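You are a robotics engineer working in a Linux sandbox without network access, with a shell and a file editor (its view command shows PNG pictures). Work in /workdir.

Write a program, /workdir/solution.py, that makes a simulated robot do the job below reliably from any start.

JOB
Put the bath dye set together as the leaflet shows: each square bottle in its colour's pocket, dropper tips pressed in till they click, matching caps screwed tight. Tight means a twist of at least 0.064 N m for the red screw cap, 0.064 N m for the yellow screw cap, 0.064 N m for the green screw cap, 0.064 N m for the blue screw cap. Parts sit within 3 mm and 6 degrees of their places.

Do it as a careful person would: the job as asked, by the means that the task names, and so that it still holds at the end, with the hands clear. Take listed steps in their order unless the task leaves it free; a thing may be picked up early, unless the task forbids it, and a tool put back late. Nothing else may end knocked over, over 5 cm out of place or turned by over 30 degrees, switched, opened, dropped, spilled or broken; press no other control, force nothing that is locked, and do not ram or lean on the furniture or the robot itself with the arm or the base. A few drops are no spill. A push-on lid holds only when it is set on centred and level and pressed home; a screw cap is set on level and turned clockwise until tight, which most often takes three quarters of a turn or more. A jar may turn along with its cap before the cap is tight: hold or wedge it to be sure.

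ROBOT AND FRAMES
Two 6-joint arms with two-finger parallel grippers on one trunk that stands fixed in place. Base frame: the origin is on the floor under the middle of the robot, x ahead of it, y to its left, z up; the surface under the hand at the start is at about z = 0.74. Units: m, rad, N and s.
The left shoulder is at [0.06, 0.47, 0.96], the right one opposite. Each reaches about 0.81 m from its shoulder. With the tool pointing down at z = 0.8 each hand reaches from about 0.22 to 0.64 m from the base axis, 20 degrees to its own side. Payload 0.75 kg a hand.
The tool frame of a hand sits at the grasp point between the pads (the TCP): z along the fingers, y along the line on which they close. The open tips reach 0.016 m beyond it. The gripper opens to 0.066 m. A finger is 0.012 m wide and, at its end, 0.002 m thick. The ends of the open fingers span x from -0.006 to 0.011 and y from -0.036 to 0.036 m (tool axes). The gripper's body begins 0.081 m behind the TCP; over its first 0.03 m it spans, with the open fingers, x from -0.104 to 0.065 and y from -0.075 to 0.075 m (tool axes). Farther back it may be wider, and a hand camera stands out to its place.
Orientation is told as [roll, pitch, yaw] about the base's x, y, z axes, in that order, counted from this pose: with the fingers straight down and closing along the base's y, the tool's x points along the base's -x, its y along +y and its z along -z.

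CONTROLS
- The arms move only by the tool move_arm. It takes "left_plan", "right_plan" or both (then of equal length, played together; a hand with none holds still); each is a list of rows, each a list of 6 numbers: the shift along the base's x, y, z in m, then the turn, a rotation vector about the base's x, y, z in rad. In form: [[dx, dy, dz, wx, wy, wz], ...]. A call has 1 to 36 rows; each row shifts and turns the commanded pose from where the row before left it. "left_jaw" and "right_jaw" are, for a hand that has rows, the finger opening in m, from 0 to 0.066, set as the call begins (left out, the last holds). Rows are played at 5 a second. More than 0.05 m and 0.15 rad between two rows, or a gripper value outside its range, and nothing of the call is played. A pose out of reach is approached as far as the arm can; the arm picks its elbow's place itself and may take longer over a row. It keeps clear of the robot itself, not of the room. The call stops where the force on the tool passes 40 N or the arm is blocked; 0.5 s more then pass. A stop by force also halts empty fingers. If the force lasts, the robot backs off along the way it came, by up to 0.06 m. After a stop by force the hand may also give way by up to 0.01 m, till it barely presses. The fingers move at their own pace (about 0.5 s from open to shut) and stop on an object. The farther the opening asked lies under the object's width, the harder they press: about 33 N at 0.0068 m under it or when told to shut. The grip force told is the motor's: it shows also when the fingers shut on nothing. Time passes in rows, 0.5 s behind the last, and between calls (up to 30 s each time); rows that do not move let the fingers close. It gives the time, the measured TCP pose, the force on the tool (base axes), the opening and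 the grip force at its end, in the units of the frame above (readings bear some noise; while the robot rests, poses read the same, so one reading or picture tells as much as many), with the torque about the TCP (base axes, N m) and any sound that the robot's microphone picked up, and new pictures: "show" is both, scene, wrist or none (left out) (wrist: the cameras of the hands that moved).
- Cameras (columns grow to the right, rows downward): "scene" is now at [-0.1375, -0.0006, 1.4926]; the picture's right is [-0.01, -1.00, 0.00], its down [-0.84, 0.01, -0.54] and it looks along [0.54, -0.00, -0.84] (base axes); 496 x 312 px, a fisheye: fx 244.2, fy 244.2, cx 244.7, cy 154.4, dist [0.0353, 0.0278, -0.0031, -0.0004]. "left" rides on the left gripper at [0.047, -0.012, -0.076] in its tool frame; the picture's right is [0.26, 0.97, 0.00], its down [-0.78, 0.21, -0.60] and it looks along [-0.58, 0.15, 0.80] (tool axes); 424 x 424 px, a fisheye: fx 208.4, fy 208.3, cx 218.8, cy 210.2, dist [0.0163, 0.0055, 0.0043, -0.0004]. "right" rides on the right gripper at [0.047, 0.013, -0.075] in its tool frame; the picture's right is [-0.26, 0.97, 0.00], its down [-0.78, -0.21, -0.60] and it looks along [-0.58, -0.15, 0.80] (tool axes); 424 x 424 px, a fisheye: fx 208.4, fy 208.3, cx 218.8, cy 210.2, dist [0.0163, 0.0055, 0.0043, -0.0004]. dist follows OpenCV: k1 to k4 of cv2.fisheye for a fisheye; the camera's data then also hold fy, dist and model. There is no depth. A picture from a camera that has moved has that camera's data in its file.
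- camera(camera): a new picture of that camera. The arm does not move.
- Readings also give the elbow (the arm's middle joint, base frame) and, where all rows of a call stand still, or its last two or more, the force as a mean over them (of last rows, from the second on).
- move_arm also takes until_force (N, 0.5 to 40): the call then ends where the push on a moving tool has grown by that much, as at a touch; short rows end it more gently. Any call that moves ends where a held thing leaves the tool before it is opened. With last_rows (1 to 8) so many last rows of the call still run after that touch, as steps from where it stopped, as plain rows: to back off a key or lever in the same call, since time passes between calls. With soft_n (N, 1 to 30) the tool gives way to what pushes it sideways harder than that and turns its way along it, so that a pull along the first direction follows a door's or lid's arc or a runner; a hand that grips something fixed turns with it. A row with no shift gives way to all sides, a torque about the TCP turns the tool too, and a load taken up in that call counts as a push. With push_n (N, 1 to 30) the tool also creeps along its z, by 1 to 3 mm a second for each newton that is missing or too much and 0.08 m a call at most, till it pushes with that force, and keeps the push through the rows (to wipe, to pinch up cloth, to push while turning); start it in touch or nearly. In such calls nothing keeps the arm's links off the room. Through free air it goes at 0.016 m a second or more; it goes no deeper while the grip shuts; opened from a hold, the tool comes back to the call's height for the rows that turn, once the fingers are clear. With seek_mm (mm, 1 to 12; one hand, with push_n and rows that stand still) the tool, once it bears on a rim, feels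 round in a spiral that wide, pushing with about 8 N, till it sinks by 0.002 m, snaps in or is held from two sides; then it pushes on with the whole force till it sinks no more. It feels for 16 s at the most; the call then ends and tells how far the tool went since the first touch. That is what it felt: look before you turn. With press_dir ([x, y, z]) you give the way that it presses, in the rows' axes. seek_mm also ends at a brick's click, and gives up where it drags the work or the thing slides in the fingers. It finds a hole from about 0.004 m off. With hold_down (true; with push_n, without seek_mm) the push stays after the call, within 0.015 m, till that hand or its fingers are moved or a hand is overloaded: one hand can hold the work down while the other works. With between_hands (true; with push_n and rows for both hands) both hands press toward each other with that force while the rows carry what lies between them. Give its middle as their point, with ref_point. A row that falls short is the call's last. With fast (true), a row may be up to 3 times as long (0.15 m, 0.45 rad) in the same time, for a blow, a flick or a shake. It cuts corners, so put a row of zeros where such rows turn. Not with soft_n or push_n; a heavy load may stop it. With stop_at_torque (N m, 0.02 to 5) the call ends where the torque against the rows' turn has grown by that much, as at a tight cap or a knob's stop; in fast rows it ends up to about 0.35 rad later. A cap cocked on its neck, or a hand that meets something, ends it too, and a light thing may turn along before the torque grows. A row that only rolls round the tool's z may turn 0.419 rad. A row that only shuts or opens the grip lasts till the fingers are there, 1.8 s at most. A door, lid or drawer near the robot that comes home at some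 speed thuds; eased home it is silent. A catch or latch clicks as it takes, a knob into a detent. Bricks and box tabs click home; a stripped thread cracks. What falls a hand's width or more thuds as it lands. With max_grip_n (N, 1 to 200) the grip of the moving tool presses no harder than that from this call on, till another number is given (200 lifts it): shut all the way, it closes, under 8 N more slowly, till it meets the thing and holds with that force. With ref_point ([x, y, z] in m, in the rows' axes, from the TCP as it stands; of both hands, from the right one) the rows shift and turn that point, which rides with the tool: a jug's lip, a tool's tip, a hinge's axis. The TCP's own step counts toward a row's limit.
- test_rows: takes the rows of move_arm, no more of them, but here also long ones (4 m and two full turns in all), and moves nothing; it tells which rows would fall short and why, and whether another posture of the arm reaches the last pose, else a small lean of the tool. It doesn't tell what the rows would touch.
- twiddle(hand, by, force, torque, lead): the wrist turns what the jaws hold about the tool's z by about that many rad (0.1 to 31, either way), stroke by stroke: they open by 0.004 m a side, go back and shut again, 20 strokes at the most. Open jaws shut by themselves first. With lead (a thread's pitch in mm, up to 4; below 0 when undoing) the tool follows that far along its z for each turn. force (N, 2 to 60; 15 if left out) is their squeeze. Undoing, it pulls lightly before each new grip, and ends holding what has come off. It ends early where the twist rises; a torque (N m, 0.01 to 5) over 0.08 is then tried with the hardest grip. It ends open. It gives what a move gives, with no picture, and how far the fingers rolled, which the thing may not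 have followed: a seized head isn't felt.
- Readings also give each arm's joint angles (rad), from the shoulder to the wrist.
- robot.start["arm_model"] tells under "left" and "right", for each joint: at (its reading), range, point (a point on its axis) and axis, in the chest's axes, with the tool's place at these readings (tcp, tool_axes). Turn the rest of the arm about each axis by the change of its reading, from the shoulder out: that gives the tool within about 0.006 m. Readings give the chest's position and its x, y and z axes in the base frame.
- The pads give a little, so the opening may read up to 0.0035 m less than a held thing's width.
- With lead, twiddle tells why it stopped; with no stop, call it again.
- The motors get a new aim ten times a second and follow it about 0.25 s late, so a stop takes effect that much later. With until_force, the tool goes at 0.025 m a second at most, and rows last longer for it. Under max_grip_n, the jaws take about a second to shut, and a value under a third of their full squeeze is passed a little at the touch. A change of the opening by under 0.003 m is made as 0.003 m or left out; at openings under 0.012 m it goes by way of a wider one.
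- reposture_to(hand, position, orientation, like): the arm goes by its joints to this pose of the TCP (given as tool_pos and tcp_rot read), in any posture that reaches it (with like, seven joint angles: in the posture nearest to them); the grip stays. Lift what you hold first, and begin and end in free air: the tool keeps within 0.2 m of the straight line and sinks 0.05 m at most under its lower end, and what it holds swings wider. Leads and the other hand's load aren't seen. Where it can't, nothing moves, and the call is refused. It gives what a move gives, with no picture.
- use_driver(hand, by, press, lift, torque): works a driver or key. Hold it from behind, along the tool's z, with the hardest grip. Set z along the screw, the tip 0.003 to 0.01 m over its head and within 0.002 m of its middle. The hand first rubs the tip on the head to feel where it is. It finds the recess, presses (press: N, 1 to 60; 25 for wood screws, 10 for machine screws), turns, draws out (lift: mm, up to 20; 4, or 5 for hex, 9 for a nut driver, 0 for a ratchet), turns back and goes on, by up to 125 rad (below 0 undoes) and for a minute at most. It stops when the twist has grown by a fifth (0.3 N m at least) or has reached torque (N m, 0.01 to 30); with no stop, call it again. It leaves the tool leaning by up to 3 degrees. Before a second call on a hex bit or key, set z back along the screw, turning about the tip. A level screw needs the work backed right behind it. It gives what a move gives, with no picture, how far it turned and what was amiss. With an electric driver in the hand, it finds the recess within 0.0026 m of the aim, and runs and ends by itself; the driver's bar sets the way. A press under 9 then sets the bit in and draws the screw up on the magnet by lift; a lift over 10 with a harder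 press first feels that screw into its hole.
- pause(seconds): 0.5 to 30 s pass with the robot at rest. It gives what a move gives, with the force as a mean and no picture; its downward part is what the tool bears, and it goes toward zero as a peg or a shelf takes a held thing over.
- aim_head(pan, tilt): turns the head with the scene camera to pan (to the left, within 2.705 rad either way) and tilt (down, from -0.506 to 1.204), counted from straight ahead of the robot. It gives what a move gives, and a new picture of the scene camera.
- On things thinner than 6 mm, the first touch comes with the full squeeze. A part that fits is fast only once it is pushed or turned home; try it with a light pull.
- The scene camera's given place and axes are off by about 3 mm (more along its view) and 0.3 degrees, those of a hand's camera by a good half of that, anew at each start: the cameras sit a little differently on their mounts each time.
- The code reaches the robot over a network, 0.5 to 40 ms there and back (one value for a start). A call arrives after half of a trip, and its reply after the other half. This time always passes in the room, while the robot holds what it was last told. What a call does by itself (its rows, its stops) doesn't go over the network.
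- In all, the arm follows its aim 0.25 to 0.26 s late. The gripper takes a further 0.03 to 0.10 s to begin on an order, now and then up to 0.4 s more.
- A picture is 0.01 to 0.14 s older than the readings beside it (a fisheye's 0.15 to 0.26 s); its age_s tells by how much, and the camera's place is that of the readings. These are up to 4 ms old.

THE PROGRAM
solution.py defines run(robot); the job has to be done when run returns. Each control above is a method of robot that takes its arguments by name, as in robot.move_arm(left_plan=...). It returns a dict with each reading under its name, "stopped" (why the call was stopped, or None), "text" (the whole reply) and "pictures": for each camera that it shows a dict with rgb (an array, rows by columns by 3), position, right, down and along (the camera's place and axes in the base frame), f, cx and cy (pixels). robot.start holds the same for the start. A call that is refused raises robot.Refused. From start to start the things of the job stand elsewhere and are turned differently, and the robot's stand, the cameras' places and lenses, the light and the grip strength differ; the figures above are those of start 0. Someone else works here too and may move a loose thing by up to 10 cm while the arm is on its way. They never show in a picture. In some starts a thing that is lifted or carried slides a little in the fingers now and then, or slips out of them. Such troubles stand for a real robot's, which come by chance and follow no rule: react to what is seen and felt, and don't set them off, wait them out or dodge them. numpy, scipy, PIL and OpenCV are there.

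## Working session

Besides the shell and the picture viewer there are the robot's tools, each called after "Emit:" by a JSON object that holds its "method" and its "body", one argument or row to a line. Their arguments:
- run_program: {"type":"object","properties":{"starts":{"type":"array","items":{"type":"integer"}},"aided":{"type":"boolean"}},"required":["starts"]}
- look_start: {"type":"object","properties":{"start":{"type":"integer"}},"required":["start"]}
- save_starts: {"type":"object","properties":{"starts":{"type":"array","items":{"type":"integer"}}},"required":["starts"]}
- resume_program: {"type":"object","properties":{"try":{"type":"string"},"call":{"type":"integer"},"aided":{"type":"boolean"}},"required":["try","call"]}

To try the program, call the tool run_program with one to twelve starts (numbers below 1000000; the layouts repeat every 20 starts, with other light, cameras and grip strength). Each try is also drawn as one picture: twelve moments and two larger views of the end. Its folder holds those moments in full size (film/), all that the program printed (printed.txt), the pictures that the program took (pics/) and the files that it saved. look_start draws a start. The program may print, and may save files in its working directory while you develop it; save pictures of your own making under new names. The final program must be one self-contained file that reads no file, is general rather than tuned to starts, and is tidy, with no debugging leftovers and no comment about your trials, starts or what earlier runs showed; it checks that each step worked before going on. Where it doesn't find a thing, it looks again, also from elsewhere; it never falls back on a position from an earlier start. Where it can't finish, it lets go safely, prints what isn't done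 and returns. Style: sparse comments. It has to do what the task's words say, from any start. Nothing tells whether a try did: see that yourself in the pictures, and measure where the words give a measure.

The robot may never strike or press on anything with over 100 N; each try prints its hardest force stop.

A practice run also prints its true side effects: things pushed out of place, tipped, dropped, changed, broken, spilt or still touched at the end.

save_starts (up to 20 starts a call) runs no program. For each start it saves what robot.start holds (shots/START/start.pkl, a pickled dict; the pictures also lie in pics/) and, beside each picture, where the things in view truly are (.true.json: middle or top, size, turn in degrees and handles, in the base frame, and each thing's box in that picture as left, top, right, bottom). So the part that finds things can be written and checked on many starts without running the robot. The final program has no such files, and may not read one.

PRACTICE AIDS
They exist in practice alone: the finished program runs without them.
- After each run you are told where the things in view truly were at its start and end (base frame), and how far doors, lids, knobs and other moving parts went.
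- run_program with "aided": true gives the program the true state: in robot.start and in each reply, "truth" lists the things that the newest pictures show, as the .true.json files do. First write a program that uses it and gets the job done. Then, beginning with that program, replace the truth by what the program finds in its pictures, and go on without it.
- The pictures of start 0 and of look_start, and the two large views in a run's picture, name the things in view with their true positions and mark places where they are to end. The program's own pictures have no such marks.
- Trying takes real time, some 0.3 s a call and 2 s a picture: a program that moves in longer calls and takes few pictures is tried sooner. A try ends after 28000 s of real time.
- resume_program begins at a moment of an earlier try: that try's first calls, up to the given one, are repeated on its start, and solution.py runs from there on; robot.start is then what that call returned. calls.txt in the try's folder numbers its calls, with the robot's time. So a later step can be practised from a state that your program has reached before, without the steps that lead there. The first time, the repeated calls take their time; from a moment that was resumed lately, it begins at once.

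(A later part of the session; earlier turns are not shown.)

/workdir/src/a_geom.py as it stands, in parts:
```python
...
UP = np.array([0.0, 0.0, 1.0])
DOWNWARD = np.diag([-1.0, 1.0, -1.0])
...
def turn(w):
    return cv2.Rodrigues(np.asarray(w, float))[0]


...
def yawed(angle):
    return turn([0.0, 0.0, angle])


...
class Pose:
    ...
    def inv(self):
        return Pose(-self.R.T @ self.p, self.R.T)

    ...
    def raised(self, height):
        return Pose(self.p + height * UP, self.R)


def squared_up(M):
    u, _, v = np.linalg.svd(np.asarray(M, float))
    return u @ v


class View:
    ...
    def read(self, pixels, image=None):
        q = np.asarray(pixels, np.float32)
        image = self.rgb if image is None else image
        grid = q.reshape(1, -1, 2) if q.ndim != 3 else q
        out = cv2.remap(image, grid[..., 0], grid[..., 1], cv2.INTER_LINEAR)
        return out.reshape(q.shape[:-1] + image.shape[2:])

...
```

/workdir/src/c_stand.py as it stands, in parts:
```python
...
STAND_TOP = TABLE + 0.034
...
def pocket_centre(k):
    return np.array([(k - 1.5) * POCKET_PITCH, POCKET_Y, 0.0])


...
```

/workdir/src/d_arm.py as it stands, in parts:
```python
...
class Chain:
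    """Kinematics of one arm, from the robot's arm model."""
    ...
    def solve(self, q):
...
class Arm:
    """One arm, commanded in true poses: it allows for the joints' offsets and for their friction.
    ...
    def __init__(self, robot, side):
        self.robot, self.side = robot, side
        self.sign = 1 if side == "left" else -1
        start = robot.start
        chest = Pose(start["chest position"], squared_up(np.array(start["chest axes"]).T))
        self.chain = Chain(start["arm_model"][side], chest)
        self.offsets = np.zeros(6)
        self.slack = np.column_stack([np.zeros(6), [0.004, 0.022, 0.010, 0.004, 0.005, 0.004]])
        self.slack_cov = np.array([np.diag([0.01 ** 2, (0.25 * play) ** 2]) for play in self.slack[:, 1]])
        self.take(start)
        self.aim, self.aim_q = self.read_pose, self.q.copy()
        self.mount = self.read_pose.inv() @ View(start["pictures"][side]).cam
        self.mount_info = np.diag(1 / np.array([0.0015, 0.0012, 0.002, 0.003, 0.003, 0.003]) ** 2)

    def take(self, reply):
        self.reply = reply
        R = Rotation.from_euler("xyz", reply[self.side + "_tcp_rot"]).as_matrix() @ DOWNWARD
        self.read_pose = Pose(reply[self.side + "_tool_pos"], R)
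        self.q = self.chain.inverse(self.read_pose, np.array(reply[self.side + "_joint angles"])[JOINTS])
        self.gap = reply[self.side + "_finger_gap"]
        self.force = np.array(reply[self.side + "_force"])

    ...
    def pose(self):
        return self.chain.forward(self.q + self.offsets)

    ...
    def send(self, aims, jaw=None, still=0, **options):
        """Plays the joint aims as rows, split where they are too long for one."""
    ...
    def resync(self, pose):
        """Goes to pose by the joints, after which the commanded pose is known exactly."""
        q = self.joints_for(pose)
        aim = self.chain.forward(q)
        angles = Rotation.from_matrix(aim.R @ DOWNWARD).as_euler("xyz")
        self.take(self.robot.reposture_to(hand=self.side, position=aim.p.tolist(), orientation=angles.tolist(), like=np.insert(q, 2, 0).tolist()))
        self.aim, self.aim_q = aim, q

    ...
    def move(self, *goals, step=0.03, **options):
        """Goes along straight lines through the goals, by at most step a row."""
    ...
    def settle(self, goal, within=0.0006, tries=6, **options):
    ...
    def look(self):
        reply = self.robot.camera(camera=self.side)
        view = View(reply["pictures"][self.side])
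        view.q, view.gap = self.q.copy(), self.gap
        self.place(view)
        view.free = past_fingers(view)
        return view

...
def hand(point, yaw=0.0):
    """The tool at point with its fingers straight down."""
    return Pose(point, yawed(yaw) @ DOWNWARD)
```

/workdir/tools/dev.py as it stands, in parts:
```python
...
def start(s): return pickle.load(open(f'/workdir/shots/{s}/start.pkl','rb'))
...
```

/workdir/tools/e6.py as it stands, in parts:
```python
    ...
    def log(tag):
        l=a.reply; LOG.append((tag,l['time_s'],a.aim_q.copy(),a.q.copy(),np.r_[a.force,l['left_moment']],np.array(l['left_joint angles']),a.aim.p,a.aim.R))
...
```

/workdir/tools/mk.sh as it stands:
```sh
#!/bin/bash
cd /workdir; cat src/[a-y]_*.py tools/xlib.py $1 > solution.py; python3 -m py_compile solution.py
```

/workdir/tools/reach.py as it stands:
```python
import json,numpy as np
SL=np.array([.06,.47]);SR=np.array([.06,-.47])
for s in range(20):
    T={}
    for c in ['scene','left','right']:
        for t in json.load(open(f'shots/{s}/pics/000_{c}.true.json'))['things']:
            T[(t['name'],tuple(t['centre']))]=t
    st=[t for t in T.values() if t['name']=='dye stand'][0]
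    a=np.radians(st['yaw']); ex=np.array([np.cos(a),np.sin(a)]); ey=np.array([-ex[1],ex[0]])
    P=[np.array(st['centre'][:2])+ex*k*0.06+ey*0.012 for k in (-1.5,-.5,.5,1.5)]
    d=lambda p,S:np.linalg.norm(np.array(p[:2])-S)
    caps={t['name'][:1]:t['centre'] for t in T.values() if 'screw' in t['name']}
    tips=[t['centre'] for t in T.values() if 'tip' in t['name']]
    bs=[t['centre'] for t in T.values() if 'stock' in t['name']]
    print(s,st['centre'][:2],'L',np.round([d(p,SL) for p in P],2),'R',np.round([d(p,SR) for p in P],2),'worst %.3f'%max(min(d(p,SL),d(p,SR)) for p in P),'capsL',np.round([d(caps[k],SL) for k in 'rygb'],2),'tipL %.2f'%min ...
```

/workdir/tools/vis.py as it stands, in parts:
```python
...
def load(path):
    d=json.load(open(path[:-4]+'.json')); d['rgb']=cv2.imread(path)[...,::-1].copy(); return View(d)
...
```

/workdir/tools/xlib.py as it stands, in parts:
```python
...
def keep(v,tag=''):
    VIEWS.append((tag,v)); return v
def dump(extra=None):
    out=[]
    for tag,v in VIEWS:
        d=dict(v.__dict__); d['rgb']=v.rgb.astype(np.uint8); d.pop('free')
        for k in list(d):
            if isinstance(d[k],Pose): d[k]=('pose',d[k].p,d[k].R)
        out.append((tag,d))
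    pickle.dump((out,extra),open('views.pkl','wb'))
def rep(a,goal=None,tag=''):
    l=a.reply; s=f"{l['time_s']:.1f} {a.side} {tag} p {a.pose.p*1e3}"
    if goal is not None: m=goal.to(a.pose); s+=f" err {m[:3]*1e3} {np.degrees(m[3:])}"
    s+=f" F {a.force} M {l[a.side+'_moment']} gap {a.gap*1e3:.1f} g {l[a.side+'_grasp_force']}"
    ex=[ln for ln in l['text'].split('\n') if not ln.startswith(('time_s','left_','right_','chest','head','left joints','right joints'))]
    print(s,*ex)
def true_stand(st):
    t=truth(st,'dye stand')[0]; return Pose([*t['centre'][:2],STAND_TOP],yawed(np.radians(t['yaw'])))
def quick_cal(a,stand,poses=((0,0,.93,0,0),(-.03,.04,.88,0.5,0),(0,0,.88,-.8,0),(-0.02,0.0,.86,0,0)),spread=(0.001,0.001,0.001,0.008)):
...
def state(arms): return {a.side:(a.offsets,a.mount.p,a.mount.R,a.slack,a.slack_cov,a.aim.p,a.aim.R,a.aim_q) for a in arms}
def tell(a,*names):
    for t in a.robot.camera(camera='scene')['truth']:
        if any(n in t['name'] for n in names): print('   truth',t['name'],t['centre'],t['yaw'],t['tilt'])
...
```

View /workdir/view/a.png

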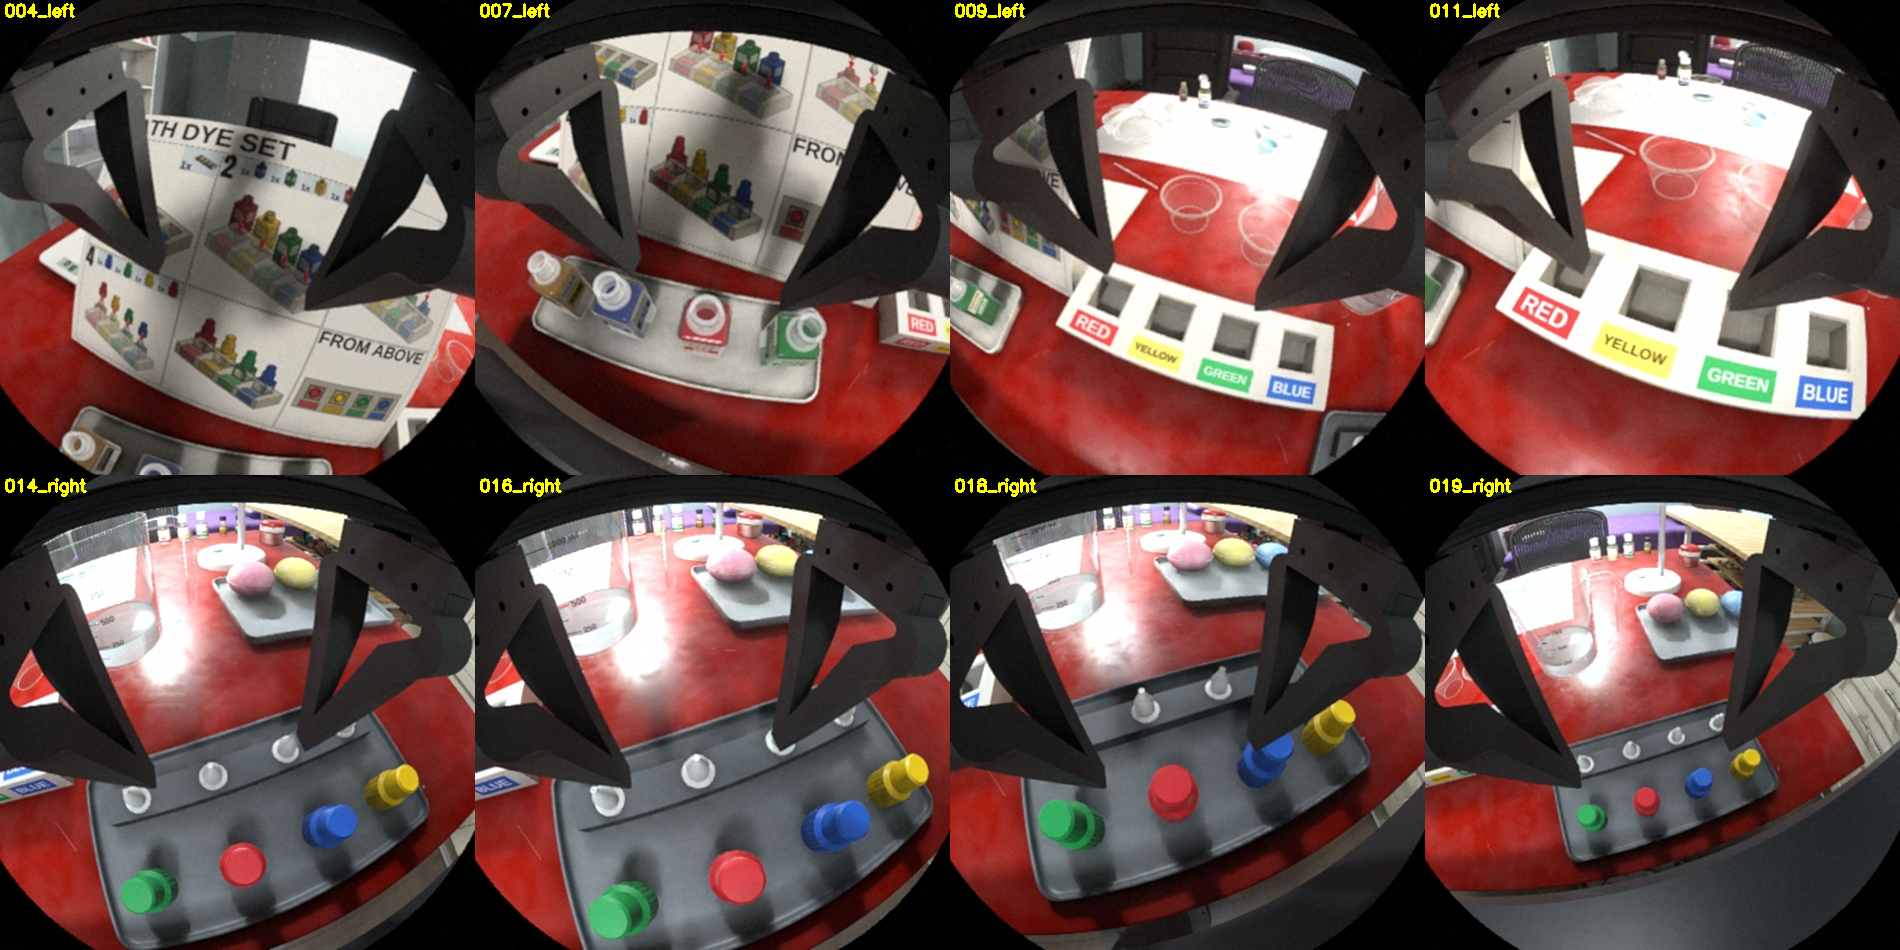

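```bash
cd /workdir; cat > tools/k1.py <<'E'
exec(open('/workdir/tools/dev.py').read())
LOG=pickle.load(open('runs/009_start7/log.pkl','rb')); st=start(7)
chest=Pose(st['chest position'],squared_up(np.array(st['chest axes']).T)); ch=Chain(st['arm_model']['left'],chest)
print(ch.limits, ch.points, ch.axes, ch.tool.p, ch.rest)
D=[];T=[]
for tag,t,aim,q,F,ja,p,R in LOG:
    if tag in('r','s','j0','j2','j3','j4','yaw'):
        _,J=ch.solve(q); D.append(aim-q); T.append(J.T@F)
D=np.array(D);T=np.array(T)
for j in range(6):
    A=np.c_[D[:,j],np.ones(len(D))]; c=np.linalg.lstsq(A,T[:,j],rcond=None)[0]
    print(j,c,np.std(T[:,j]-A@c),np.std(T[:,j]),np.std(D[:,j]*1e3),np.corrcoef(D[:,j],T[:,j])[0,1])
E
python3 tools/k1.py; python3 tools/reach.py
```

```text
[[-3.05  3.05]
 [-1.82  1.22]
 [ 0.03  3.11]
 [-3.05  3.05]
 [-1.83  2.2 ]
 [-3.05  3.05]] [[ 0.06  0.47  0.91]
 [ 0.06  0.47  0.96]
 [ 0.21  0.23  1.07]
 [ 0.31  0.06  1.13]
 [ 0.35 -0.02  1.16]
 [ 0.35 -0.02  1.06]] [[ 0.    0.   -1.  ]
 [ 0.86  0.52  0.  ]
 [ 0.86  0.52  0.  ]
 [-0.49  0.82 -0.3 ]
 [ 0.86  0.52 -0.  ]
 [ 0.01 -0.01  1.  ]] [ 0.35 -0.02  0.96] [1.03 1.01 0.26 0.   1.89 1.03]
0 [-28.01   0.01] 0.26212915576934315 0.2726524680412402 2.677896102550079 -0.27514082396419115
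1 [-20.04  -0.31] 0.5475020148667046 0.6065553341406464 13.029114926015868 -0.4303932245757228
2 [-94.78  -0.6 ] 0.9594276838595375 1.1361979735156373 6.421592872128561 -0.5356825260548264
3 [-12.42  -0.  ] 0.09406787693429931 0.0996672072997059 2.651297019342637 -0.33046075790027174
4 [-22.81   0.02] 0.648617223511735 0.656122695312502 4.338660768984835 -0.1508224229709258
5 [-6.33  0.  ] 0.0354650735323456 0.044216354480768556 4.173054760974506 -0.5972159998934259
0 [0.378, 0.127] L [0.41 0.45 0.5  0.55] R [0.76 0.71 0.66 0.61] worst 0.546 capsL [0.62 0.74 0.57 0.68] tipL 0.59 capR 0.30 0.47 botL 0.22 0.26
1 [0.435, 0.13] L [0.46 0.5  0.54 0.58] R [0.79 0.74 0.69 0.64] worst 0.579 capsL [0.69 0.8  0.63 0.75] tipL 0.65 capR 0.36 0.51 botL 0.27 0.32
2 [0.337, -0.031] L [0.5  0.55 0.6  0.66] R [0.6  0.55 0.5  0.45] worst 0.551 capsL [0.81 0.93 0.75 0.87] tipL 0.77 capR 0.26 0.38 botL 0.21 0.34
3 [0.397, 0.025] L [0.49 0.54 0.59 0.64] R [0.68 0.63 0.58 0.54] worst 0.583 capsL [0.79 0.9  0.73 0.85] tipL 0.76 capR 0.31 0.44 botL 0.25 0.34
4 [0.371, 0.123] L [0.42 0.45 0.5  0.54] R [0.76 0.7  0.65 0.59] worst 0.540 capsL [0.67 0.78 0.62 0.72] tipL 0.66 capR 0.29 0.47 botL 0.21 0.24
5 [0.467, 0.019] L [0.56 0.6  0.64 0.68] R [0.72 0.67 0.62 0.57] worst 0.620 capsL [0.78 0.89 0.72 0.83] tipL 0.75 capR 0.31 0.45 botL 0.32 0.40
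6 [0.44, 0.071] L [0.5  0.54 0.58 0.63] R [0.74 0.69 0.64 0.6 ] worst 0.595 capsL [0.76 0.86 0.71 0.81] tipL 0.76 capR 0.35 0.51 botL 0.29 0.36
7 [0.331, -0.03] L [0.5  0.55 0.6  0.65] R [0.6  0.55 0.5  0.45] worst 0.549 capsL [0.82 0.94 0.77 0.88] tipL 0.79 capR 0.21 0.34 botL 0.17 0.32
8 [0.329, 0.126] L [0.38 0.42 0.47 0.52] R [0.74 0.69 0.63 0.58] worst 0.518 capsL [0.65 0.76 0.59 0.7 ] tipL 0.62 capR 0.26 0.44 botL 0.16 0.22
9 [0.334, 0.168] L [0.47 0.42 0.38 0.34] R [0.61 0.66 0.72 0.77] worst 0.473 capsL [0.63 0.75 0.58 0.69] tipL 0.61 capR 0.31 0.49 botL 0.23 0.26
10 [0.322, 0.069] L [0.41 0.46 0.51 0.56] R [0.69 0.63 0.58 0.53] worst 0.527 capsL [0.68 0.8  0.62 0.74] tipL 0.64 capR 0.25 0.41 botL 0.16 0.23
11 [0.332, 0.166] L [0.35 0.39 0.44 0.49] R [0.78 0.72 0.67 0.62] worst 0.486 capsL [0.63 0.74 0.57 0.68] tipL 0.60 capR 0.31 0.48 botL 0.18 0.23
12 [0.477, 0.076] L [0.52 0.56 0.6  0.65] R [0.77 0.72 0.67 0.63] worst 0.627 capsL [0.72 0.83 0.66 0.77] tipL 0.70 capR 0.34 0.50 botL 0.29 0.38
13 [0.512, 0.023] L [0.59 0.62 0.67 0.71] R [0.75 0.7  0.66 0.61] worst 0.655 capsL [0.81 0.92 0.76 0.86] tipL 0.80 capR 0.40 0.54 botL 0.38 0.44
14 [0.435, 0.13] L [0.46 0.5  0.54 0.58] R [0.79 0.74 0.69 0.64] worst 0.579 capsL [0.69 0.81 0.64 0.75] tipL 0.67 capR 0.31 0.47 botL 0.25 0.30
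15 [0.435, 0.03] L [0.52 0.56 0.61 0.66] R [0.71 0.66 0.61 0.56] worst 0.609 capsL [0.78 0.89 0.72 0.83] tipL 0.75 capR 0.33 0.46 botL 0.27 0.32
16 [0.467, 0.021] L [0.56 0.6  0.64 0.68] R [0.72 0.67 0.62 0.57] worst 0.620 capsL [0.79 0.88 0.75 0.84] tipL 0.80 capR 0.33 0.50 botL 0.30 0.40
17 [0.48, 0.026] L [0.57 0.6  0.64 0.68] R [0.73 0.68 0.63 0.59] worst 0.632 capsL [0.79 0.91 0.74 0.85] tipL 0.76 capR 0.32 0.44 botL 0.33 0.39
18 [0.385, 0.13] L [0.42 0.46 0.5  0.55] R [0.77 0.71 0.66 0.61] worst 0.546 capsL [0.64 0.75 0.58 0.69] tipL 0.62 capR 0.32 0.50 botL 0.24 0.26
19 [0.477, 0.078] L [0.53 0.56 0.6  0.64] R [0.77 0.72 0.67 0.63] worst 0.625 capsL [0.76 0.85 0.72 0.81] tipL 0.77 capR 0.34 0.51 botL 0.33 0.36
```

```bash
cd /workdir; python3 - <<'E'
s=open('src/d_arm.py').read()
s=s.replace("self.slack = np.column_stack([np.zeros(6), [0.004, 0.022, 0.010, 0.004, 0.005, 0.004]])","self.slack = np.column_stack([[0, -0.02, -0.005, 0, 0, 0], [0.004, 0.019, 0.007, 0.0045, 0.004, 0.004]])")
s=s.replace("np.diag([0.01 ** 2, (0.25 * play) ** 2])","np.diag([(0.4 * play) ** 2, (0.25 * play) ** 2])")
open('src/d_arm.py','w').write(s)
E
grep -n "sag" src/d_arm.py; python3 - <<'E'
exec(open('/workdir/tools/dev.py').read())
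LOG=pickle.load(open('runs/009_start7/log.pkl','rb'))
for l in LOG[:16]+LOG[-12:]: print(l[0],(l[2]-l[3])*1e3)
E
```

```text
47:    A moving joint rests at aim + sag - play * direction; sag and play are learnt from each move.
129:        sag, play = self.slack.T
135:            taut = np.where(moving, q - sag + play * direction, aim)
138:            aim = np.where(moving, goal - sag + play * direction, aim)
start [0. 0. 0. 0. 0. 0.]
go [ -3.92 -41.93   0.53   0.55   0.59  10.23]
yaw [ -3.89 -41.    -1.45   0.55   1.64  10.26]
yaw [-11.4  -39.03  -1.84   2.69   0.92  29.44]
yaw [ -6.64 -38.42  -1.3    0.1    3.34  22.03]
yaw [ -0.14 -37.92  -1.1   -0.8    0.54   8.93]
yaw [ -1.62 -37.36  -0.93   0.15   0.03  -8.02]
yaw [ -1.75 -36.04  -2.43   0.81   1.49 -11.1 ]
yaw [ -2.64 -34.72  -3.57   0.5    1.68  -7.54]
yaw [ -2.06 -33.35  -5.52   0.13   3.76  -4.92]
yaw [ -1.84 -32.91  -7.04   1.18   4.06  -5.49]
yaw [ -1.52 -32.56  -6.89   1.93   3.43  -6.68]
yaw [ -0.96 -32.12  -6.62  -1.91  -0.12   9.64]
yaw [ -0.24 -32.09  -6.15   1.54   4.43   6.36]
go [  0.   -32.42  -4.92   1.01   0.73   4.88]
j2 [ 0.26 -6.09 -3.45 -0.4   2.96  2.73]
r [-2.27 -5.08 -5.41 -2.28  0.97  6.22]
s [-2.93 -6.09 -5.09  1.74 -0.59  1.69]
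r [  0.13 -26.18 -26.19   4.13   2.56   0.12]
s [  0.65 -27.32 -19.83   2.18  -0.25   0.43]
r [  5.14 -18.5   -4.44   3.3    9.09  -1.12]
s [  4.23 -18.82  -6.09   3.08   8.22   0.26]
r [ -8.07 -38.52 -14.62  -3.63  -0.9   -1.78]
s [ -7.57 -37.38 -14.56  -2.7   -0.06  -3.78]
r [  2.11 -13.21 -18.56  -3.12   5.16   3.24]
s [  1.39 -13.18 -16.62  -1.92   5.16   2.92]
r [ -4.06   5.03 -30.35   6.87   3.34   4.1 ]
s [ -3.95   3.15 -27.83   5.6    4.42   2.72]
```

```bash
cd /workdir; python3 - <<'E'
exec(open('/workdir/tools/dev.py').read())
LOG=pickle.load(open('runs/009_start7/log.pkl','rb'))
prev=None
for i,l in enumerate(LOG):
    if l[0]=='s':
        p=LOG[i-2]; print('daim',(l[2]-p[2])*1e3,'dq',(l[3]-p[3])*1e3,'lag',(l[2]-l[3])*1e3,l[4][:3])
E
cat runs/009_start7/printed.txt | head -60
```

```text
daim [ 13.7  -30.02 -45.9  -48.35  31.33  41.28] dq [ 14.11   0.34 -45.81 -48.21  29.69  46.77] lag [  1.29 -39.7   -7.39  -0.01   1.89  -1.1 ] [-0.2  1.7 -3. ]
daim [ -3.03  45.97  50.27  91.85   0.26 -91.  ] dq [ -3.99  13.42  37.73  89.81  -1.56 -90.71] lag [ 2.24 -7.15  5.14  2.04  3.71 -1.39] [-0.1 -1.4  2.3]
daim [ 25.08 -69.59  18.6  -75.94   4.73  53.87] dq [ 22.57 -29.97  19.   -70.36   3.95  48.39] lag [  4.75 -46.77   4.75  -3.54   4.5    4.1 ] [ 4.6 -4.9 -1.7]
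daim [-55.77  38.91 -70.13  -5.14 -19.26  10.57] dq [-52.22  -0.18 -54.23  -3.43 -11.42   5.94] lag [  1.2   -7.68 -11.16  -5.25  -3.34   8.73] [-3.5  4.1  0.7]
daim [31.57 -3.9  96.89 85.66  1.49  0.33] dq [29.52  1.33 81.47 78.17  0.73  7.47] lag [  3.25 -12.9    4.27   2.24  -2.58   1.58] [ 0.9 -1.6 -0.7]
daim [  7.31   0.52 -86.21 -25.93 -16.02 -34.02] dq [  9.05  -0.45 -71.12 -26.03 -17.77 -26.32] lag [  1.51 -11.93 -10.82   2.33  -0.83  -6.12] [-3.4  4.1 -0.9]
daim [-20.26  50.06  79.89 -36.37   4.62   1.16] dq [-20.65  38.81  72.29 -29.46   1.03  -8.47] lag [ 1.89 -0.69 -3.22 -4.58  2.75  3.52] [-0.1 -1.2  1.9]
daim [ 10.85 -55.16 -54.24  53.25 -34.44  30.13] dq [  7.61 -18.61 -37.66  41.9  -29.47  31.72] lag [  5.12 -37.24 -19.8    6.77  -2.21   1.93] [ 1.7 -1.1 -2.6]
daim [-51.03  49.47  39.55 -65.09  64.93 -56.46] dq [-47.28  12.59  24.92 -54.23  56.75 -52.43] lag [ 1.37 -0.36 -5.16 -4.09  5.98 -2.1 ] [ 0.8 -1.   0.6]
daim [ 25.21 -68.24 -33.68  55.7  -64.58  -0.65] dq [ 21.83 -33.62 -28.97  47.6  -41.76  -2.36] lag [  4.75 -34.97  -9.87   4.01 -16.85  -0.4 ] [-0.7  0.5 -2.5]
daim [  6.84   4.82 -35.96 -21.6    6.81  62.  ] dq [  9.39  -0.5  -32.45 -18.58  -6.93  64.65] lag [  2.2  -29.65 -13.38   0.99  -3.12  -3.06] [-0.8  1.7 -1.4]
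daim [-20.5   74.36  27.44 -47.48  33.04  25.52] dq [-16.14  39.17  21.02 -40.66  25.03  18.  ] lag [-2.17  5.54 -6.96 -5.83  4.89  4.46] [-0.2 -1.1  1.6]
daim [24.09  1.25 13.48 31.97 -0.89  6.79] dq [18.97 13.55  4.09 19.87  4.65 11.15] lag [ 2.95 -6.75  2.43  6.27 -0.64  0.11] [ 0.2 -0.2  1.2]
daim [ 50.86 -49.45  25.78   7.22  -9.09 -20.93] dq [ 47.1   -6.27  23.68  12.68  -8.6  -22.22] lag [  6.71 -49.94   4.53   0.81  -1.14   1.4 ] [ 3.9 -5.6 -1.8]
daim [-53.43  27.44  -4.66  43.46 -41.44  -5.68] dq [-43.92  -1.02   0.94  41.8  -39.11  -6.3 ] lag [ -2.8  -21.47  -1.07   2.48  -3.46   2.02] [-0.5  0.5  0.4]
daim [ 51.28  23.34 -69.64  -6.84  86.63  22.82] dq [ 43.61   4.57 -54.1   -4.98  76.4   25.84] lag [  4.86  -2.7  -16.61   0.62   6.77  -1.  ] [-4.1  6.1  0.7]
daim [-77.87   0.47  87.52  -4.13 -50.12 -72.48] dq [-71.39   2.33  81.45  -2.33 -50.03 -74.26] lag [ -1.61  -4.55 -10.54  -1.18   6.68   0.78] [ 0.4 -1.6  1.5]
daim [ 65.31  -4.91 -62.38 -28.34  -3.72  69.86] dq [ 63.03   1.32 -59.9  -24.53   1.11  69.91] lag [  0.67 -10.79 -13.02  -4.99   1.84   0.73] [-3.6  4.3 -2. ]
daim [-76.14 -19.15  34.82 -51.06  27.65 -91.5 ] dq [-72.25  -0.56  18.63 -49.93  21.53 -93.78] lag [ -3.22 -29.38   3.18  -6.12   7.96   3.01] [ 2.  -3.8 -0.6]
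daim [ 71.74 -21.92  31.47   3.77  12.21   5.07] dq [65.55 -2.9  33.39 -0.68 11.58  2.77] lag [  2.97 -48.41   1.27  -1.66   8.59   5.3 ] [ 3.7 -4.2 -3.2]
daim [-41.36  -8.25   3.7   49.61 -58.25  17.5 ] dq [-34.19 -15.38   7.9   42.24 -45.61  22.78] lag [ -4.21 -41.27  -2.94   5.71  -4.05   0.03] [ 4.1 -5.4 -2.2]
daim [ 54.38 -20.44 -84.15 -27.39  32.73  31.24] dq [ 46.18 -25.72 -59.48 -17.59  18.59  28.9 ] lag [  3.99 -35.99 -27.61  -4.09  10.09   2.37] [-0.3  1.2 -3.6]
daim [-7.84 33.46 16.39 12.46 23.2   7.24] dq [-3.47  3.49 -2.91  8.53 28.36  3.15] lag [-0.38 -6.03 -8.32 -0.16  4.93  6.46] [-2.1  2.2  0.9]
daim [ 14.94 -19.11  26.42  18.1    3.02 -48.1 ] dq [ 11.31  -1.78  26.23  16.01  -3.29 -34.3 ] lag [  3.25 -23.35  -8.13   1.93  11.24  -7.34] [ 2.4 -3.4 -0.1]
daim [-55.26  54.06 -50.95  22.88 -43.29  68.43] dq [-47.78  39.01 -48.74  22.11 -29.01  56.66] lag [ -4.23  -8.31 -10.35   2.7   -3.04   4.43] [-4.   4.6  1.5]
daim [-39.66 -54.49   3.56 -17.01 -14.15 -12.72] dq [-42.7  -18.64  -0.52 -10.87 -16.26  -6.47] lag [ -1.19 -44.16  -6.27  -3.44  -0.93  -1.81] [ 2.2 -4.3 -1.9]
daim [ 93.38 -23.82  78.61 -59.32  10.69 -27.29] dq [ 87.54 -24.95  72.92 -57.11   8.37 -30.32] lag [  4.65 -43.03  -0.58  -5.65   1.39   1.22] [ 4.1 -5.4 -1.9]
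daim [-45.5   84.96  -8.91  24.94 -11.09  43.33] dq [-35.87  45.47   1.03  17.65 -12.98  41.29] lag [ -4.97  -3.54 -10.52   1.64   3.28   3.26] [-1.4  1.9  2.2]
daim [ 39.25 -46.58 -43.14  68.61   4.61 -68.04] dq [ 34.32  -9.96 -38.49  66.71   3.58 -54.36] lag [ -0.04 -40.15 -15.17   3.53   4.31 -10.42] [-0.1 -0.4 -2.9]
daim [-0.12 30.16 32.36 -3.65 60.98 56.55] dq [ 0.03 -0.87 10.02  0.4  61.85 42.49] lag [-0.19 -9.12  7.17 -0.52  3.43  3.65] [0.3 0.  1.5]
daim [ -1.94 -56.52 -52.66 -28.84 -21.11 -58.12] dq [ -2.53 -22.98 -32.5  -29.45 -12.41 -52.21] lag [  0.39 -42.66 -13.     0.09  -5.27  -2.26] [ 0.4  0.2 -1.8]
daim [-46.51  66.31  42.02  -9.17 -52.05  35.9 ] dq [-42.33  30.23  24.97  -9.4  -49.76  34.03] lag [-3.79 -6.58  4.05  0.32 -7.55 -0.4 ] [ 1.2 -0.5  1.8]
daim [ 12.79 -82.13  42.05  -0.69 -18.77  24.66] dq [  5.4  -47.95  47.14  -3.13 -21.61  22.33] lag [  3.6  -40.77  -1.03   2.76  -4.71   1.94] [ 5.  -5.6 -1.2]
daim [ 45.48  50.09 -66.23 -38.39  66.61 -57.75] dq [ 45.76  15.15 -56.06 -34.52  55.33 -52.25] lag [  3.32  -5.83 -11.2   -1.11   6.57  -3.56] [-2.8  5.6 -0.6]
daim [-40.06   1.24  64.27 -11.52 -17.26  54.9 ] dq [-33.81   1.5   58.17 -14.38 -10.09  49.65] lag [-2.93 -6.09 -5.09  1.74 -0.59  1.69] [ 1.  -1.6  1.4]
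daim [-40.05 -21.42 -89.95  65.36 -41.22 -34.9 ] dq [-43.62  -0.19 -75.21  64.92 -41.56 -33.65] lag [  0.65 -27.32 -19.83   2.18  -0.25   0.43] [-2.   1.3 -1.8]
daim [ 69.63   8.42  84.97   4.    82.76 -26.77] dq [ 66.05  -0.08  71.23   3.11  74.28 -26.6 ] lag [  4.23 -18.82  -6.09   3.08   8.22   0.26] [ 2.1 -2.6  0.6]
daim [-80.   -40.2   -4.38 -13.18 -41.88   3.61] dq [-68.2  -21.64   4.09  -7.41 -33.59   7.66] lag [ -7.57 -37.38 -14.56  -2.7   -0.06  -3.78] [ 3.4 -4.7 -1.9]
daim [ 60.02  24.77 -15.8  -17.37   1.09  62.61] dq [ 51.06   0.57 -13.74 -18.15  -4.13  55.91] lag [  1.39 -13.18 -16.62  -1.92   5.16   2.92] [-2.8  3.5 -1.3]
daim [-58.1   26.07 -51.36  34.78  -1.86  19.9 ] dq [-52.76   9.75 -40.15  27.26  -1.12  20.1 ] lag [ -3.95   3.15 -27.83   5.6    4.42   2.72] [-3.5  5.   0.4]
time_s: 3.8
left_tool_pos: [0.3266, 0.1018, 0.861]
left_tcp_rot: [0.033, 0.024, -0.014]
left_force: [3.9, -6.4, -1.3]
left_moment: [0.21, 0.05, -0.01]
left_finger_gap: 0.066
left_grasp_force: 0.1
left_joint angles: [0.944, 0.496, 0.0, 1.541, 0.0, 1.147, 0.929]
left_elbow: [0.1751, 0.312, 1.1948]
right_tool_pos: [0.297, -0.4005, 1.0038]
right_tcp_rot: [0.0, -0.004, 0.004]
right_force: [3.5, 1.2, 1.8]
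right_moment: [0.03, 0.15, -0.01]
right_finger_gap: 0.066
right_grasp_force: 0.0
right_joint angles: [0.286, -0.354, 0.0, 2.121, -0.002, 1.37, 0.283]
right_elbow: [0.014, -0.484, 1.262]
chest position: [-0.0001, -0.0, 0.9599]
chest axes: [[1.0, 0.0, 0.0], [0.0, 1.0, 0.0], [0.0, 0.0, 1.0]]
head pan, tilt: [0.145, 1.168]
time_s: 23.2
left_tool_pos: [0.3276, 0.1036, 0.8639]
left_tcp_rot: [0.03, 0.021, -0.005]
left_force: [0.7, 0.0, -1.6]
left_moment: [-0.17, -0.1, -0.02]
left_finger_gap: 0.066
left_grasp_force: 0.0
left_joint angles: [0.941, 0.485, 0.0, 1.55, 0.0, 1.143, 0.935]
left_elbow: [0.1731, 0.3151, 1.198]
right_tool_pos: [0.296, -0.4005, 1.0036]
right_tcp_rot: [0.0, -0.007, 0.004]
right_force: [2.0, 0.9, -0.1]
right_moment: [0.0, 0.05, 0.01]
right_finger_gap: 0.066
right_grasp_force: 0.0
right_joint angles: [0.288, -0.36, 0.0, 2.126, -0.002, 1.368, 0.283]
right_elbow: [0.0122, -0.4841, 1.2619]
chest position: [-0.0001, -0.0, 0.9599]
chest axes: [[1.0, 0.0, 0.0], [0.0, 1.0, 0.0], [0.0, 0.0, 1.0]]
head pan, tilt: [0.145, 1.168]
```

```bash
cd /workdir; sed -i 's/\[\[0, -0.02, -0.005, 0, 0, 0\], \[0.004, 0.019, 0.007, 0.0045, 0.004, 0.004\]\]/[[0, 0.023, 0.007, 0, -0.001, 0], [0.003, 0.018, 0.007, 0.0035, 0.004, 0.003]]/' src/d_arm.py; grep -n "self.slack = " src/d_arm.py
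cat >> tools/xlib.py <<'E'
def tilted(point,yaw,pitch): return Pose(point,yawed(yaw)@turn([0,pitch,0])@DOWNWARD)
def go(a,*g,tag='',within=0.0008,**o):
    a.move(*g,**o); a.settle(g[-1],within); rep(a,g[-1],tag)
def both(robot):
    L,R=Arm(robot,'left'),Arm(robot,'right')
    R.resync(hand([0.3,-0.35,1.0])); L.resync(hand([0.3,0.1,0.98])); return L,R
def restore(robot,S):
    out=[]
    st=dict(robot.start); st.update(S['start']); st['pictures']=S['start']['pictures']
    class Rb: pass
    for side in ('left','right'):
        rb=Rb(); rb.start=st; a=Arm(rb,side); a.robot=robot; a.take(robot.start)
        a.offsets,mp,mR,a.slack,a.slack_cov,ap,aR,a.aim_q=S[side]; a.mount=Pose(mp,mR); a.aim=Pose(ap,aR); out.append(a)
    return out
def mark(robot,arms,name,**extra):
    import copy
    S=copy.deepcopy(state(arms)); S['start']={k:robot.start[k] for k in ('arm_model','chest position','chest axes','pictures')} if 'arm_model' in robot.start else START
    S.update(extra); pickle.dump(S,open(f'mark_{name}.pkl','wb')); print('MARK',name,max(a.reply['time_s'] for a in arms))
def marked(run,name):
    import glob
    global START
    S=pickle.load(open(glob.glob(f'/workdir/runs/{run}*/mark_{name}.pkl')[0],'rb')); START=S['start']; return S
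E
cat > tools/e7.py <<'E'
def run(robot):
    stand=true_stand(robot.start)
    L,R=both(robot)
    try:
        cur=quick_cal(L,stand)
        a=L; b=np.array([0.217,0.393,0.0]); yaw=np.radians(-93+90)
        a.move(a.pose.raised(0.06),hand([0.23,0.05,0.92]),hand([0.22,0.39,0.92],yaw))
        for d,z,y,p in (((0.047,0),.86,0,0),((-0.0,0),.85,0,-0.5),((-0.03,0),.86,0,0),((0,0),.86,0,0)):
            g=tilted([b[0]+d[0],b[1]+d[1],z],yaw+y,p); a.move(g,still=1); rep(a,g); keep(a.look(),'bottle')
        g=hand([b[0]+0.0034,b[1],0.86],yaw)
        go(a,g,jaw=0.052); g=g.raised(-0.03); a.move(g,step=0.01); keep(a.look(),'bottle'); g=g.raised(-0.03); a.move(g,step=0.01); a.settle(g,0.001,2); rep(a,g); keep(a.look(),'pre')
        a.send([],jaw=0,still=4); rep(a,g,'closed'); keep(a.look(),'held')
        rel=a.pose.inv()@Pose([b[0],b[1],0.744],yawed(yaw-np.pi/2)); print('rel',rel.p)
        g=g.raised(0.10); a.move(g,step=0.02); rep(a,g,'lifted'); keep(a.look(),'held')
        rel.p[1]=0
        def tool(z): return cur@Pose(pocket_centre(1)+(z-STAND_TOP)*UP)@rel.inv()
        go(a,hand([0.23,0.05,0.90],yaw),tool(0.80),tag='over'); keep(a.look(),'held')
        go(a,tool(0.779),step=0.005,tag='near'); keep(a.look(),'held'); tell(a,'yellow stock','stand')
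        for z in np.arange(0.775,0.735,-0.003):
            a.move(tool(z),learn=False); rep(a,tool(z),f'down {z:.3f}')
        keep(a.look(),'held'); tell(a,'yellow stock','stand')
        a.move(a.pose,learn=False); a.send([],jaw=0.05,still=2); rep(a); keep(a.look(),'released'); a.move(a.pose.raised(0.08)); keep(a.look(),'released');tell(a,'yellow stock','stand')
        a.resync(hand([0.25,0.3,0.98]))
        a=R; a.move(hand([0.3,-0.1,0.95]))
        curR=quick_cal(R,stand,((0,0,.93,0,0),(-.03,.04,.88,0.5,0),(0,0,.88,-.8,0),(-0.02,0.0,.86,0,0)))
        n=curR(pocket_centre(1))
        for d,z,y,p in (((0,0),.85,0,0),((0.047,0),.85,0,0),((0.03,0),.85,0,-.3),((0.0,0),.85,0,-.7),((-0.015,-0.0),.83,0,-.75)):
            g=tilted([n[0]+d[0],n[1]+d[1],z],y,p); a.move(g,still=1); rep(a,g); keep(a.look(),'neck')
        a.move(hand([0.3,-0.05,0.92]),hand([0.3,-0.33,0.92]))
        t=np.array([0.334,-0.385])
        for d,z,y,p in (((-0.03,0),.86,0,0),((0,0),.84,0,0),((0,0),.81,0,0),((0.03,0),.81,0,0),((0.0,0),.81,0,-.4),((0.0,0),.81,0,-.7),((-0.06,0),.815,0,-.75),((-0.063,0),.815,0,-.35),((-0.063,0),.815,0,0),((-0.02,0),.815,0,0)):
            g=tilted([t[0]+d[0],t[1]+d[1],z],y,p); a.move(g,still=1); rep(a,g); keep(a.look(),'tip')
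        a.resync(hand([0.33,-0.385,0.85]))
        mark(robot,[L,R],'a',cur=(cur.p,cur.R),curR=(curR.p,curR.R))
    finally: dump((state([L,R])))
E
tools/mk.sh tools/e7.py
```

```text
57:        self.slack = np.column_stack([[0, 0.023, 0.007, 0, -0.001, 0], [0.003, 0.018, 0.007, 0.0035, 0.004, 0.003]])
```

Emit:
{"method": "run_program", "body": {
  "starts": [7],
  "aided": true
}}

```text
start 7: the program ran to its end; ended at 105 s after 109 calls; force stops 0; side effects: none; picture: runs/010_start7/film.png
truly, at the start (base frame, m): dye stand middle [0.331, -0.03, 0.757], turned -94.0 degrees; red stock bottle middle [0.222, 0.261, 0.782], turned -85.0 degrees; yellow stock bottle middle [0.217, 0.393, 0.782], turned -93.0 degrees; green stock bottle middle [0.225, 0.195, 0.782], turned -84.0 degrees; blue stock bottle middle [0.22, 0.327, 0.782], turned -90.0 degrees; dropper tip middle [0.334, -0.273, 0.764], turned -90.0 degrees; red screw cap middle [0.271, -0.327, 0.764], turned -90.0 degrees; dropper tip middle [0.334, -0.329, 0.764], turned -90.0 degrees; yellow screw cap middle [0.27, -0.447, 0.764], turned -90.0 degrees; dropper tip middle [0.334, -0.385, 0.764], turned -90.0 degrees; green screw cap middle [0.271, -0.267, 0.764], turned -90.0 degrees; dropper tip middle [0.333, -0.441, 0.764], turned -90.0 degrees; blue screw cap middle [0.271, -0.387, 0.764], turned -90.0 degrees; spare cup middle [0.465, -0.06, 0.763], turned -90.0 degrees; spare cup middle [0.48, 0.04, 0.763], turned -90.0 degrees; measuring jug middle [0.465, -0.225, 0.812], turned -90.0 degrees
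truly, at the end (base frame, m): dye stand middle [0.331, -0.03, 0.757], turned -94.0 degrees; red stock bottle middle [0.222, 0.261, 0.782], turned -85.0 degrees; yellow stock bottle middle [0.34, 0.0, 0.788], turned -94.0 degrees; green stock bottle middle [0.225, 0.195, 0.782], turned -84.0 degrees; blue stock bottle middle [0.22, 0.327, 0.782], turned -90.0 degrees; dropper tip middle [0.334, -0.273, 0.764], turned -90.0 degrees; red screw cap middle [0.271, -0.327, 0.764], turned -90.0 degrees; dropper tip middle [0.334, -0.329, 0.764], turned -90.0 degrees; yellow screw cap middle [0.27, -0.447, 0.764], turned -90.0 degrees; dropper tip middle [0.334, -0.385, 0.764], turned -90.0 degrees; green screw cap middle [0.271, -0.267, 0.764], turned -90.0 degrees; dropper tip middle [0.333, -0.441, 0.764], turned -90.0 degrees; blue screw cap middle [0.271, -0.387, 0.764], turned -90.0 degrees; cap tray middle [0.299, -0.357, 0.748], turned -90.0 degrees; drying tray middle [0.482, -0.475, 0.747], turned -90.0 degrees; dye set leaflet middle [0.399, 0.329, 0.873], turned -89.0 degrees
[ 0.75 -0.06 -0.28 -1.32 -0.45  2.4 ] stand [331.64 -29.55 774.82] -93.62879966179499 res [2.38 0.74 1.83]
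fit 371 420 [-0.35  0.09 -0.01] [-0.17 -0.02 -0.02] offs [ 0.69 -0.08 -0.27 -1.22 -0.45  2.25] stand [331.63 -29.6  774.89] -93.57945779212567 res [2.41 0.72 1.67 0.65]
79.5 right  p [337.99  -0.33 853.03] err [-3.06 -1.2   3.03] [ 0.02  0.18 -0.17] F [-5.9 -8.9 -0.5] M [0.1, -0.09, 0.0] gap 66.0 g 0.0
80.7 right  p [390.69   0.34 848.94] err [ 2.64 -0.53 -1.06] [-0.26 -0.25 -0.09] F [ -7.3 -10.3   0. ] M [0.14, -0.05, -0.02] gap 66.0 g 0.0
82.3 right  p [371.07   2.66 846.6 ] err [ 0.02  1.79 -3.4 ] [0.11 0.12 0.17] F [ 5.2  8.1 -2.4] M [-0.09, 0.08, -0.09] gap 66.0 g 0.1
83.9 right  p [340.55   3.12 849.52] err [-0.5   2.25 -0.48] [ 0.12  0.11 -0.07] F [ 2.8  8.7 -2.2] M [-0.02, 0.06, -0.05] gap 66.0 g 0.1
85.1 right  p [326.37   1.17 831.53] err [0.32 0.3  1.53] [0.4  0.11 0.15] F [0.6 2.6 1.7] M [-0.11, 0.01, -0.1] gap 66.0 g 0.0
90.7 right  p [ 305.22 -387.08  859.72] err [ 1.22 -2.08 -0.28] [-0.02  0.41  0.06] F [0.4 0.4 3.4] M [-0.05, 0.15, 0.02] gap 66.0 g 0.0
92.1 right  p [ 330.99 -384.73  838.71] err [-3.01  0.27 -1.29] [-0.09  0.21  0.12] F [-4.7 -0.9  0.2] M [-0.06, 0.14, -0.03] gap 66.0 g 0.1
93.3 right  p [ 334.93 -386.17  811.73] err [ 0.93 -1.17  1.73] [ 0.   -0.05 -0.2 ] F [0.6 0.6 3. ] M [-0.06, 0.14, -0.01] gap 66.0 g 0.1
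94.5 right  p [ 363.08 -385.15  810.8 ] err [-0.92 -0.15  0.8 ] [-0.05 -0.05 -0.34] F [-4.1 -1.   1. ] M [0.09, -0.12, -0.04] gap 66.0 g 0.0
96.4 right  p [ 335.52 -383.    813.44] err [1.52 2.   3.44] [ 0.5  -0.75  0.5 ] F [ 5.6  1.7 -0.8] M [-0.11, 0.06, -0.07] gap 66.0 g 0.0
98.3 right  p [ 333.94 -384.19  808.76] err [-0.06  0.81 -1.24] [-0.01  0.22  0.1 ] F [ 2.8 -1.5  2.4] M [0.06, 0.12, 0.05] gap 66.0 g 0.1
99.7 right  p [ 281.5  -381.15  818.43] err [7.5  3.85 3.43] [ 0.76 -0.55 -0.3 ] F [ 2.6  3.2 -3.8] M [0.02, 0.04, 0.02] gap 66.0 g 0.0 right hand out of reach, approached as far as the arm can: row 4 (row 4: the arm would meet the robot's body; short by 0.005 m and 0.0 rad)
101.5 right  p [ 269.42 -387.74  818.05] err [-1.58 -2.74  3.05] [ 0.27 -0.49 -0.24] F [-0.5 -0.2 -2.7] M [0.13, -0.11, 0.07] gap 66.0 g 0.0
103.2 right  p [ 267.31 -386.83  811.72] err [-3.69 -1.83 -3.28] [-0.11  0.79 -0.27] F [-4.4 -0.8  0.5] M [0.01, -0.11, 0.01] gap 66.0 g 0.0
104.4 right  p [ 312.95 -385.5   814.46] err [-1.05 -0.5  -0.54] [-0.09  0.34 -0.02] F [-4.1 -1.3  1.4] M [0.06, -0.13, -0.06] gap 66.0 g 0.0
MARK a 105.3
```

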